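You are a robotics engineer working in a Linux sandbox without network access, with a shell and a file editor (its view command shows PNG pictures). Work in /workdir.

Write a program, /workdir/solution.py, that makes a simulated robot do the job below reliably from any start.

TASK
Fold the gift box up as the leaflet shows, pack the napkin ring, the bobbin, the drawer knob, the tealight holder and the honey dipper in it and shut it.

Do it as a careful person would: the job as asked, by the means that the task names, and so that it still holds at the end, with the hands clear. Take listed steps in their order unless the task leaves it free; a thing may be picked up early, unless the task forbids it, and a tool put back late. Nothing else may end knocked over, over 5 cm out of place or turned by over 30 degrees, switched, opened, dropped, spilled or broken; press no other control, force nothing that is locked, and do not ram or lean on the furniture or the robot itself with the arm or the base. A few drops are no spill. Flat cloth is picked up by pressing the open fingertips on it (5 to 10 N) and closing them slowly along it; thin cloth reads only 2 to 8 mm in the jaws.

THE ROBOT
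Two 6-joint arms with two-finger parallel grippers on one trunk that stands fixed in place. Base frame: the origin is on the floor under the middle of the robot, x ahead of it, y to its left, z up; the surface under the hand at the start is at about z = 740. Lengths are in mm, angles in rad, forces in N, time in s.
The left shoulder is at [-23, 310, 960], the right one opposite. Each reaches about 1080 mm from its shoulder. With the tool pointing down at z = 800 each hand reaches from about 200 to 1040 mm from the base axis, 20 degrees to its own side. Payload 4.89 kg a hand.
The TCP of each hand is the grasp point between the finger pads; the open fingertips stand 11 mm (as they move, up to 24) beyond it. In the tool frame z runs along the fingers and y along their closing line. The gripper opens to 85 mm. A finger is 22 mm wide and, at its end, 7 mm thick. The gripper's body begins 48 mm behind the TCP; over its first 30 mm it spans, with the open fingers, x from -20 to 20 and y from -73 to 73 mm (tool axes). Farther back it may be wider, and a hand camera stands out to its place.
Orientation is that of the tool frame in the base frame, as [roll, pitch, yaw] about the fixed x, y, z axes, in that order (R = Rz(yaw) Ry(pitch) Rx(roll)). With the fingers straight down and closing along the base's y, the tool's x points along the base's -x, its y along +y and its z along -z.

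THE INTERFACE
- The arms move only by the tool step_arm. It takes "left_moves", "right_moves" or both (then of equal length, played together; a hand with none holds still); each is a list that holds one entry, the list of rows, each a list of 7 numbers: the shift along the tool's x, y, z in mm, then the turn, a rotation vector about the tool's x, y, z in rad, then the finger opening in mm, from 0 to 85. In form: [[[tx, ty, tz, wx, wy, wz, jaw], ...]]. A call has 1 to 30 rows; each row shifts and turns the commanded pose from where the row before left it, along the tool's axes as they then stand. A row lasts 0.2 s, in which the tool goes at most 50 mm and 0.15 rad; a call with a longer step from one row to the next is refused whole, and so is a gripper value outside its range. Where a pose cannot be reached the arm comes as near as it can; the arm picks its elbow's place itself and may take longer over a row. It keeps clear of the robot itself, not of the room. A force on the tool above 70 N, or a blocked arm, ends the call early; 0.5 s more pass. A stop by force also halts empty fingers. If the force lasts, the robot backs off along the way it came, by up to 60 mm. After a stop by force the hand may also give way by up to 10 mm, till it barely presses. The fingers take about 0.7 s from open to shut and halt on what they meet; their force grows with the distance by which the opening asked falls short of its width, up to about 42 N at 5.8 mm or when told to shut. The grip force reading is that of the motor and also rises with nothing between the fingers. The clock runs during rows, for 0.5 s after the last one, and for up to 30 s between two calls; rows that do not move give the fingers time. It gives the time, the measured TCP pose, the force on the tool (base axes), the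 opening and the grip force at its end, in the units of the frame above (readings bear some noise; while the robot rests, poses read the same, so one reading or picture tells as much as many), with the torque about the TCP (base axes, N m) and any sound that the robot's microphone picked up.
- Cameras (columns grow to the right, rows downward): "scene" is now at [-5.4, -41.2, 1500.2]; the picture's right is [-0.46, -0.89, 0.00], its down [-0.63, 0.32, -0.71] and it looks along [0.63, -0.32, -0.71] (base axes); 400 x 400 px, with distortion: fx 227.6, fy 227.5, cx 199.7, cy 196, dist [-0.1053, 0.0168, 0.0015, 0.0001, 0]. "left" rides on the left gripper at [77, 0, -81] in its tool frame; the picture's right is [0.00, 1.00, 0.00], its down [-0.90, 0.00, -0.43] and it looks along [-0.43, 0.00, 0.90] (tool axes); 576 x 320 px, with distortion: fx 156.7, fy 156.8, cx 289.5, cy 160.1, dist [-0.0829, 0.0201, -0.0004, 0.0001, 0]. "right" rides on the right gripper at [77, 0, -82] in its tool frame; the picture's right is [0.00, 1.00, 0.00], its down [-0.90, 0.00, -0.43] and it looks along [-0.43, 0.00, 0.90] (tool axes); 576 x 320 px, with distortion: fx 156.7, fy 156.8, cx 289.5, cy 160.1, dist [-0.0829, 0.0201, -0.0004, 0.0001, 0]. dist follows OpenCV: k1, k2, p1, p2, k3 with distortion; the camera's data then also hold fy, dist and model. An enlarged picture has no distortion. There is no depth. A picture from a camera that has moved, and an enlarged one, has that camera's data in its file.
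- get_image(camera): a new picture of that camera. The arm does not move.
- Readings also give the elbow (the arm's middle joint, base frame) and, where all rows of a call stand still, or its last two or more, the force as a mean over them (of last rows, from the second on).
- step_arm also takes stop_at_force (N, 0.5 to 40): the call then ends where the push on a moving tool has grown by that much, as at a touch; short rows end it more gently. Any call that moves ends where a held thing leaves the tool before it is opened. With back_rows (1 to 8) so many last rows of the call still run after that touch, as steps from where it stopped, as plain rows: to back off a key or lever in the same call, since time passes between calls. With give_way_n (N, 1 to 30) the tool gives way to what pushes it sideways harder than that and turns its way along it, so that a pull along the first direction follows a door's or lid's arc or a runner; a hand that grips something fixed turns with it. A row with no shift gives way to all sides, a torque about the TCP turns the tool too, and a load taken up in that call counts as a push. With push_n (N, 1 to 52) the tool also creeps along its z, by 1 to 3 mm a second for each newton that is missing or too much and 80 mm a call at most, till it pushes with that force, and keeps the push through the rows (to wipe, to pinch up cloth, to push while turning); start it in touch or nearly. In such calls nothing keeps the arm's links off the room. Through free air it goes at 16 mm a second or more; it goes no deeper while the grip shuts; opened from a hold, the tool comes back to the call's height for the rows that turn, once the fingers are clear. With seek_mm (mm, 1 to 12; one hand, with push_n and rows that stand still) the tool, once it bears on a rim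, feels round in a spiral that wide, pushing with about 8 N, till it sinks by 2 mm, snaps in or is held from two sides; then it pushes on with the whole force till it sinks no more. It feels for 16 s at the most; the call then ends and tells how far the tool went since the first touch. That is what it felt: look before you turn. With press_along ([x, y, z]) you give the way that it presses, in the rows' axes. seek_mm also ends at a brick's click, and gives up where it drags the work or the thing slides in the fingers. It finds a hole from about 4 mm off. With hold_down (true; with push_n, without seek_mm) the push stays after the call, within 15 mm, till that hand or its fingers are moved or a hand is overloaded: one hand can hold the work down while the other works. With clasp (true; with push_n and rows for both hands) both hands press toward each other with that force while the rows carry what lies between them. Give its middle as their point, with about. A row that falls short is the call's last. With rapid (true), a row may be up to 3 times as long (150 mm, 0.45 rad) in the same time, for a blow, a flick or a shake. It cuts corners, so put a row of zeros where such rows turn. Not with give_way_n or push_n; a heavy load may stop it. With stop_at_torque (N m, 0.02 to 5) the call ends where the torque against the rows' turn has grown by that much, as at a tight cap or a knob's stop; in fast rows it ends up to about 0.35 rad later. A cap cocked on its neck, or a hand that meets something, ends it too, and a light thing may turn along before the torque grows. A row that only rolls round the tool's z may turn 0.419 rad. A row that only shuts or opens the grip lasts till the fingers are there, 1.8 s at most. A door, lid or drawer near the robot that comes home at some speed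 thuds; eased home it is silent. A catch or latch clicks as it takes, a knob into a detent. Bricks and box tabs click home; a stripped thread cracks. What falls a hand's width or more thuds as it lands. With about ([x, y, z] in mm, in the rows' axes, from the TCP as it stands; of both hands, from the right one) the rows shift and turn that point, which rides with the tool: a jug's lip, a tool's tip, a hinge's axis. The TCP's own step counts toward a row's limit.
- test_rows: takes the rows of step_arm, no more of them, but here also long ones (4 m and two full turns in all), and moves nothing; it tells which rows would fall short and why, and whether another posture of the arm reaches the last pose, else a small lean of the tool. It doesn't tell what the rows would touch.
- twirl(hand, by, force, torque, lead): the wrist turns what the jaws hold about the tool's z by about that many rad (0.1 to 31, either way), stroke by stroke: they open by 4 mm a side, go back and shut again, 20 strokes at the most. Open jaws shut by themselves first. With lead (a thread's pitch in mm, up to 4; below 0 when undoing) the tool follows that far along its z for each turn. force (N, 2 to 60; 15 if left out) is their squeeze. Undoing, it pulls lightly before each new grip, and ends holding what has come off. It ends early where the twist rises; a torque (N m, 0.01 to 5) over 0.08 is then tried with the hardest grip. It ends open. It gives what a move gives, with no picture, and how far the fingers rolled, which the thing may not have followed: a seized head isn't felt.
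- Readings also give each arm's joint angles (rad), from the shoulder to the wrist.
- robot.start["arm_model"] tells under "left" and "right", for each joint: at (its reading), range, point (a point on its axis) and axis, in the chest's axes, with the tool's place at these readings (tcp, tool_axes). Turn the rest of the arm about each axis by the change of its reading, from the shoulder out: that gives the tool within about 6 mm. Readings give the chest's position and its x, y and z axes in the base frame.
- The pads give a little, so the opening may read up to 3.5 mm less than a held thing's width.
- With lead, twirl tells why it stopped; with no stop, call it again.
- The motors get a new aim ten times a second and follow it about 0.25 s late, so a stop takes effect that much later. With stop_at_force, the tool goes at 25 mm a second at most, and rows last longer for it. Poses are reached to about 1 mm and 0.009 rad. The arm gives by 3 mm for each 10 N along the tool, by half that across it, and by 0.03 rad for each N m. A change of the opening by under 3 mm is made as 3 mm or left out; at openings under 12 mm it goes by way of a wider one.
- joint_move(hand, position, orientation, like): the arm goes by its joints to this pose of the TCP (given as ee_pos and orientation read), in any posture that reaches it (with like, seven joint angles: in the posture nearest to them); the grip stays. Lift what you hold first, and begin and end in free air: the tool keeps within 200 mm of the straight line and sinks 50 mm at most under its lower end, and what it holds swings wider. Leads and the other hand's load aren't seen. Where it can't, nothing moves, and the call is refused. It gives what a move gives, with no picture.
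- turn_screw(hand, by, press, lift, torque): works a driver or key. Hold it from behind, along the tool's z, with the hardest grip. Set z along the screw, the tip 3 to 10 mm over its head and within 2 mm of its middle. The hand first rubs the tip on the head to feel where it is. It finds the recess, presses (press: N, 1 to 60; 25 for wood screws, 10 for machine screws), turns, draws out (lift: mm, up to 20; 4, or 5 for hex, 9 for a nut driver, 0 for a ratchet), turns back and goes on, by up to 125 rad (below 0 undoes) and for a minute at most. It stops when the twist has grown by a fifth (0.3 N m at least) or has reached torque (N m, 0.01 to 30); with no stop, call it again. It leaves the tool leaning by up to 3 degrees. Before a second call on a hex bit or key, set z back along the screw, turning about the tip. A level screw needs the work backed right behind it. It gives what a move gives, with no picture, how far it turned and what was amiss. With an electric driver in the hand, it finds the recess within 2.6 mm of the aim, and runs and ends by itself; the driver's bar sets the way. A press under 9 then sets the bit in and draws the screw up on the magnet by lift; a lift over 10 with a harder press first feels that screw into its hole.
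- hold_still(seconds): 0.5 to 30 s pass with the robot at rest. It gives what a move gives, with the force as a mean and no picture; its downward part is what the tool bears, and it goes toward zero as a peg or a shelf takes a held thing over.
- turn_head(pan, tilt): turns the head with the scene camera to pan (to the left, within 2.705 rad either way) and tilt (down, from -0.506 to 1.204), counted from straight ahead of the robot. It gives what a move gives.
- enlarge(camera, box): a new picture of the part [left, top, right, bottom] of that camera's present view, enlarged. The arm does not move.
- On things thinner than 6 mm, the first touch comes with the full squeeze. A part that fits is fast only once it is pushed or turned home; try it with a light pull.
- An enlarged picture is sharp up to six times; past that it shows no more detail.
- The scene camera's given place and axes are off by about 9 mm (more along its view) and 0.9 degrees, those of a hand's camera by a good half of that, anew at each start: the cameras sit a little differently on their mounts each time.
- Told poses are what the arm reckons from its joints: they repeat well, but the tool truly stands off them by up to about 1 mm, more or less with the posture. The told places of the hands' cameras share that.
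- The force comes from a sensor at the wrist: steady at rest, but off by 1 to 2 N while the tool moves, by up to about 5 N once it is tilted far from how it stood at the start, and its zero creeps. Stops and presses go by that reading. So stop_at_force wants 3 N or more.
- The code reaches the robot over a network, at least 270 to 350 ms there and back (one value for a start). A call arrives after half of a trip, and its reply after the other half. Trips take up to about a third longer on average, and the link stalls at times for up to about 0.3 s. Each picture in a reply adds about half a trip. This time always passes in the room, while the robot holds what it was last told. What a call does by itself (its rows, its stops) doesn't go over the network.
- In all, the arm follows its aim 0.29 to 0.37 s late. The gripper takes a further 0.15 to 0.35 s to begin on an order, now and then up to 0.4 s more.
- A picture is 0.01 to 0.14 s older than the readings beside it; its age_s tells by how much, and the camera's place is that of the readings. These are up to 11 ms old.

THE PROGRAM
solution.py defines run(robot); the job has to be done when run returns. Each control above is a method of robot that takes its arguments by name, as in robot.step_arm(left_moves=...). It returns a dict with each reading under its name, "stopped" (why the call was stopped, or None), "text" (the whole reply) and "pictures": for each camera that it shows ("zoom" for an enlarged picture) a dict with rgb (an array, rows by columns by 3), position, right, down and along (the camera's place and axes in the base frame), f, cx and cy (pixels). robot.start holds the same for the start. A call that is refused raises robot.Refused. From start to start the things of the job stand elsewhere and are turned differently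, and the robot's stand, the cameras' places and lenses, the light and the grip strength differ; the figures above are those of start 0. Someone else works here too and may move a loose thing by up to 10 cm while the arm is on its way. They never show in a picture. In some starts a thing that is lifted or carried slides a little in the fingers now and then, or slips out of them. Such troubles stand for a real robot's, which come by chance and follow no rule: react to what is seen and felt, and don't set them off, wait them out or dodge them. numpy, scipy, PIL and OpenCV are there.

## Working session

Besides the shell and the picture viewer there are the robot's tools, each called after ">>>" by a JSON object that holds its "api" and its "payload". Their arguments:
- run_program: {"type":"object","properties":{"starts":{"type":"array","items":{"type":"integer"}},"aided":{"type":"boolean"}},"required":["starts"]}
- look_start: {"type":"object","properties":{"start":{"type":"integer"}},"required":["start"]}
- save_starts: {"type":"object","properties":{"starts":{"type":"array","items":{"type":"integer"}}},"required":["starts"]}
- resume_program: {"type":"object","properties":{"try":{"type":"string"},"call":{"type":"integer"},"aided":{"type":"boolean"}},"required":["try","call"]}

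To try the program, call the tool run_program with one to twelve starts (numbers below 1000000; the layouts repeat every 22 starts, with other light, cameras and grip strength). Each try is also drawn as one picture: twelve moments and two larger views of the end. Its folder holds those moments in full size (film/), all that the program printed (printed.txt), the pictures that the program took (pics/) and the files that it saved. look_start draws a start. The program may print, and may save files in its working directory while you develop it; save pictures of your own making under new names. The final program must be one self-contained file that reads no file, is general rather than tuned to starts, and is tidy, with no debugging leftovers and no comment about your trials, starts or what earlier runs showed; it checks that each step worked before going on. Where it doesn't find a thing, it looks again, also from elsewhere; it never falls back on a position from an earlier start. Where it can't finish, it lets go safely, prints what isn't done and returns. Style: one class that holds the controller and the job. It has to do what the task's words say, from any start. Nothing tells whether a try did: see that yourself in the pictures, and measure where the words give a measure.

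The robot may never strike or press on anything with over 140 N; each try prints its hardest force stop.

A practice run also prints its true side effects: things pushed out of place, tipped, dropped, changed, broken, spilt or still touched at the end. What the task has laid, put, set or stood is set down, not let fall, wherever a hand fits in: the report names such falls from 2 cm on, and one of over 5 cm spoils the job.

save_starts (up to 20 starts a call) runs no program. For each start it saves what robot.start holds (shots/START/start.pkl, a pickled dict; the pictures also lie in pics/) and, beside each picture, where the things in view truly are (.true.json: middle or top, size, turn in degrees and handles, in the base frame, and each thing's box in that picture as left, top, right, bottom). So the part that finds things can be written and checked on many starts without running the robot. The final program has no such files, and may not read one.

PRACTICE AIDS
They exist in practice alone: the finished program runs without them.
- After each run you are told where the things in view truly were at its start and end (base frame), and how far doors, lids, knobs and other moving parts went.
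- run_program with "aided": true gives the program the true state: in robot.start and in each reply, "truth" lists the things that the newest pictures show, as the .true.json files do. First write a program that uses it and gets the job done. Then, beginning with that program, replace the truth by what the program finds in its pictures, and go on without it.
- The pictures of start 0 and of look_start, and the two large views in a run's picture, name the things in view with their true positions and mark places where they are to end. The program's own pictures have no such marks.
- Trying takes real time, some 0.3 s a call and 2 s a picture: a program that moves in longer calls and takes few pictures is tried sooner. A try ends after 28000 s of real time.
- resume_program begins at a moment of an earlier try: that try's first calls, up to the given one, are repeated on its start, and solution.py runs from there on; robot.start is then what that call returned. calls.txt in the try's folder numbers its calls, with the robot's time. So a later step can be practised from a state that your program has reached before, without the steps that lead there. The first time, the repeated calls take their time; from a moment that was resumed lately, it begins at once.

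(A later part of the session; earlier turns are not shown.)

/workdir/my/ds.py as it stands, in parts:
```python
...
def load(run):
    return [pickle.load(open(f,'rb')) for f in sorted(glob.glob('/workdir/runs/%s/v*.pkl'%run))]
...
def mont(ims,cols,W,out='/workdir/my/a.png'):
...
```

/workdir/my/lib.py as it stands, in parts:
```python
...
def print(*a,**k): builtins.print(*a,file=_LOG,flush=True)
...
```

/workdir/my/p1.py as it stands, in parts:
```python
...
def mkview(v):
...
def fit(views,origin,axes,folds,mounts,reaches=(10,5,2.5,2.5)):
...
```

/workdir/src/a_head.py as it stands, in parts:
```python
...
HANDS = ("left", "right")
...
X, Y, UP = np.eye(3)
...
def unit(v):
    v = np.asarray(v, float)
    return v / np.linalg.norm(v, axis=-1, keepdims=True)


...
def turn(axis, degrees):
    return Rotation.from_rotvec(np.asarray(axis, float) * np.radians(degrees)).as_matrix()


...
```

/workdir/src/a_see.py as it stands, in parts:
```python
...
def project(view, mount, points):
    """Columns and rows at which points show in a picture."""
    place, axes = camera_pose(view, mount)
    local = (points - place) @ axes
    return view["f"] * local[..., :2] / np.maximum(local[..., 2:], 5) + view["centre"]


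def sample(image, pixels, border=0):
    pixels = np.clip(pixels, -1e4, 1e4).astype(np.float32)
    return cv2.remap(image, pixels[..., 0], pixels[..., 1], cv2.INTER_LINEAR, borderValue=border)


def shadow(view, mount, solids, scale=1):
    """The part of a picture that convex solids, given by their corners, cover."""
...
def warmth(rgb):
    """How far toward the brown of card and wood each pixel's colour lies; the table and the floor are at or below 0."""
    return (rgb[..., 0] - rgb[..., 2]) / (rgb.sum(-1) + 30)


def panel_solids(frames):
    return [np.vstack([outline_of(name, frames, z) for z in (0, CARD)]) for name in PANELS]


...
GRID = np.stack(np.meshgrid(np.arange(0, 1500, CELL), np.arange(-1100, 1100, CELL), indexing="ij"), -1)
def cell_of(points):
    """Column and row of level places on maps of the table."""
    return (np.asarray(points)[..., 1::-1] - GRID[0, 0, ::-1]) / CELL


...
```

```bash
cd /workdir/src; cat >> a_see.py <<'E'


def smoothed(values, weights, sigma):
    weights = weights.astype(np.float32)
    return cv2.GaussianBlur(values * weights, (0, 0), sigma) / np.maximum(cv2.GaussianBlur(weights, (0, 0), sigma), 1e-4)


def wood_in(view, mount, frames):
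    """The pixels of a picture that show wood rather than the table or the card."""
    tint, light = warmth(view["rgb"]), view["rgb"].sum(-1)
    card = shadow(view, mount, panel_solids(frames))
    clear = view["clear"] > 0
    inner = (cv2.erode(card, np.ones((7, 7))) > 0) & clear & (light > 110)
    wood = tint > np.percentile(tint[clear & (light > 110)], 10) + 0.09
    if inner.sum() > 200:
        plain = inner & (np.abs(tint - np.median(tint[inner])) < 0.025)
        for _ in range(2):
            usual = smoothed(light, plain, 14)
            plain &= light < 1.12 * usual
        unlike = (tint > np.median(tint[inner]) + 0.04) | (light > 1.17 * usual) | (light < 0.45 * usual)
        wood &= unlike | (cv2.dilate(card, np.ones((7, 7))) == 0)
    return wood


def wooden_things(views, mounts, frames, height, area):
    """What shows as wood at that height in most views: centre, length, width, heading and colour of each patch."""
    corner, size = GRID[area].min(0), np.ptp(GRID[area], axis=0)
    grid = corner + np.stack(np.meshgrid(np.arange(0, size[0], 1.5), np.arange(0, size[1], 1.5), indexing="ij"), -1)
    points = np.dstack([grid, np.full(grid.shape[:2], height)])
    votes, seen, colours = 0, 0, 0
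    for view in views:
        mount = mounts[view["camera"]]
        pixels, sight = project(view, mount, points), points - view["place"]
        weight = sample(view["clear"], pixels) * unit(sight)[..., 2] ** 2 / np.linalg.norm(sight, axis=-1)
        wood = cv2.morphologyEx(wood_in(view, mount, frames).astype(np.uint8), cv2.MORPH_CLOSE, np.ones((3, 3)))
        votes, seen = votes + weight * sample(wood.astype(np.float32), pixels), seen + weight
        colours = colours + weight[..., None] * sample(view["rgb"], pixels)
    mask = ((votes > 0.6 * seen) & (sample(area.astype(np.uint8), cell_of(grid)) > 0)).astype(np.uint8)
    mask = cv2.morphologyEx(mask, cv2.MORPH_OPEN, cv2.getStructuringElement(cv2.MORPH_ELLIPSE, (3, 3)))
    global DBG; DBG=(colours/np.maximum(seen,1e-9)[...,None],votes/np.maximum(seen,1e-9))
    patches = []
    for contour in cv2.findContours(mask, cv2.RETR_EXTERNAL, cv2.CHAIN_APPROX_NONE)[0]:
        rows, columns = contour[:, 0, 1], contour[:, 0, 0]
        centre, sides, angle = cv2.minAreaRect(grid[rows, columns].astype(np.float32))
        if 24 < max(sides) < 145 and 12 < min(sides) < 75:
            inside = cv2.drawContours(np.zeros_like(mask), [contour], -1, 1, -1) > 0
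            patches.append({"centre": np.array(centre), "length": max(sides) + 1.5, "width": min(sides) + 1.5,
                            "heading": angle + 90 * (sides[1] > sides[0]), "colour": np.median(colours[inside] / seen[inside, None], 0)})
    return patches
E
cd ../my; cat > p7.py <<'E'
exec(open('/workdir/my/p5.py').read().split("\nif __name__")[0])
L=pickle.load(open('L.pkl','rb')); out=[]
for n in (0,1,3,4,5,6,7,10,12,13,16,18):
    V=load('061_start%d'%n); views=[mkview(v) for v in V if 'box' in v['args'] and v['tag']!='scene']
    x,(F,M),ms,r=fit(views,V[0]['origin'],V[0]['axes'],{},{h:np.zeros(6) for h in HANDS})
    h0,off=L[n]['edge']; G=GRID@turn(UP,h0)[:2,:2]-[off,0]; area=(G[...,0]>0)&(G[...,0]<600)&(G[...,1]>-720)&(G[...,1]<-250)
    t=time.time(); P=wooden_things(views,M,F,752,area); t=time.time()-t
    T={k:v for k,v in L[n]['T'].items() if 'gift' not in k}; print(n,'%.1fs'%t,len(P))
    for p in P:
        k=min(T,key=lambda k:np.linalg.norm(p['centre']-T[k]['centre'][:2])); c=p['colour']
        e=p['centre']-T[k]['centre'][:2]
        if n in (3,6,7,16) or np.linalg.norm(e)>3: print('   %-16s'%k,e.round(),'%.0f x %.0f'%(p['length'],p['width']),'%.0f'%((p['heading']-T[k]['yaw']+90)%180-90) if 'dip' in k else '','light %.0f tint %.2f'%(c.sum(),warmth(c)))
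    if n in (3,6,7,16): out+=[DBG[0].astype('u1'),(DBG[1]*255).astype('u1')]
mont(out,4,480)
E
python3 p7.py
```

```text
0 0.2s 6
   tealight holder  [ 19. 209.] 37 x 15  light 260 tint 0.14
1 0.2s 6
   napkin ring      [ 76. 281.] 39 x 21  light 250 tint 0.07
   honey dipper     [-1.  4.] 129 x 29 1 light 310 tint 0.16
3 0.2s 5
   tealight holder  [-0. -2.] 66 x 58  light 286 tint 0.18
   drawer knob      [ 1. -2.] 37 x 31  light 206 tint 0.12
   bobbin           [1. 0.] 44 x 34  light 399 tint 0.11
   napkin ring      [ 0. -2.] 52 x 47  light 214 tint 0.27
   honey dipper     [-1. -2.] 128 x 26 -0 light 300 tint 0.15
4 0.2s 8
   drawer knob      [204. 152.] 57 x 22  light 370 tint 0.05
   drawer knob      [ 91. 232.] 104 x 54  light 295 tint 0.14
   bobbin           [-26. -90.] 142 x 56  light 357 tint 0.13
   honey dipper     [-2.  2.] 131 x 27 -0 light 298 tint 0.20
5 0.2s 5
   tealight holder  [3. 5.] 68 x 52  light 277 tint 0.19
   bobbin           [3. 1.] 45 x 37  light 418 tint 0.13
   honey dipper     [3. 2.] 133 x 24 -1 light 293 tint 0.19
6 0.2s 8
   drawer knob      [ 73. 179.] 79 x 62  light 311 tint 0.14
   honey dipper     [-3. -2.] 134 x 26 -2 light 285 tint 0.18
   drawer knob      [ 5. -2.] 36 x 31  light 198 tint 0.12
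   bobbin           [ 1. -1.] 51 x 35  light 438 tint 0.09
   drawer knob      [-53. 315.] 67 x 35  light 263 tint 0.12
   tealight holder  [ 0. -1.] 68 x 58  light 398 tint 0.15
   napkin ring      [ 0. -1.] 50 x 50  light 253 tint 0.20
   tealight holder  [-142.  -90.] 27 x 22  light 119 tint 0.04
7 0.2s 6
   napkin ring      [0. 0.] 58 x 46  light 221 tint 0.27
   drawer knob      [124.  83.] 80 x 62  light 309 tint 0.17
   tealight holder  [ 0. -0.] 66 x 60  light 368 tint 0.18
   drawer knob      [2. 1.] 37 x 32  light 215 tint 0.13
   honey dipper     [-2. -1.] 128 x 25 -2 light 334 tint 0.21
   bobbin           [-1.  0.] 46 x 34  light 501 tint 0.10
10 0.2s 6
   bobbin           [-2.  4.] 39 x 38  light 422 tint 0.14
   bobbin           [-39. 178.] 82 x 70  light 267 tint 0.17
   tealight holder  [-2.  7.] 68 x 52  light 391 tint 0.18
   honey dipper     [ -4. -18.] 78 x 20 -2 light 386 tint 0.19
12 0.2s 8
   drawer knob      [158. 174.] 52 x 16  light 259 tint 0.08
   drawer knob      [ 87. 240.] 65 x 30  light 287 tint 0.08
   bobbin           [ 0. -3.] 53 x 30  light 488 tint 0.10
   drawer knob      [ 3. -1.] 36 x 33  light 221 tint 0.12
   drawer knob      [-82. 320.] 72 x 65  light 257 tint 0.15
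13 0.2s 6
   napkin ring      [145. -41.] 114 x 18  light 236 tint 0.14
   drawer knob      [-1. -3.] 41 x 33  light 248 tint 0.10
16 0.2s 6
   tealight holder  [ 1. -0.] 72 x 60  light 346 tint 0.19
   napkin ring      [ 1. -0.] 57 x 46  light 228 tint 0.28
   drawer knob      [ 2. -1.] 37 x 33  light 196 tint 0.14
   bobbin           [ 2. -5.] 41 x 32  light 460 tint 0.13
   honey dipper     [ -20. -144.] 48 x 36 71 light 108 tint 0.09
   honey dipper     [ 2. -1.] 133 x 25 -2 light 274 tint 0.21
18 0.2s 3
   tealight holder  [-8.  7.] 59 x 45  light 306 tint 0.15
```

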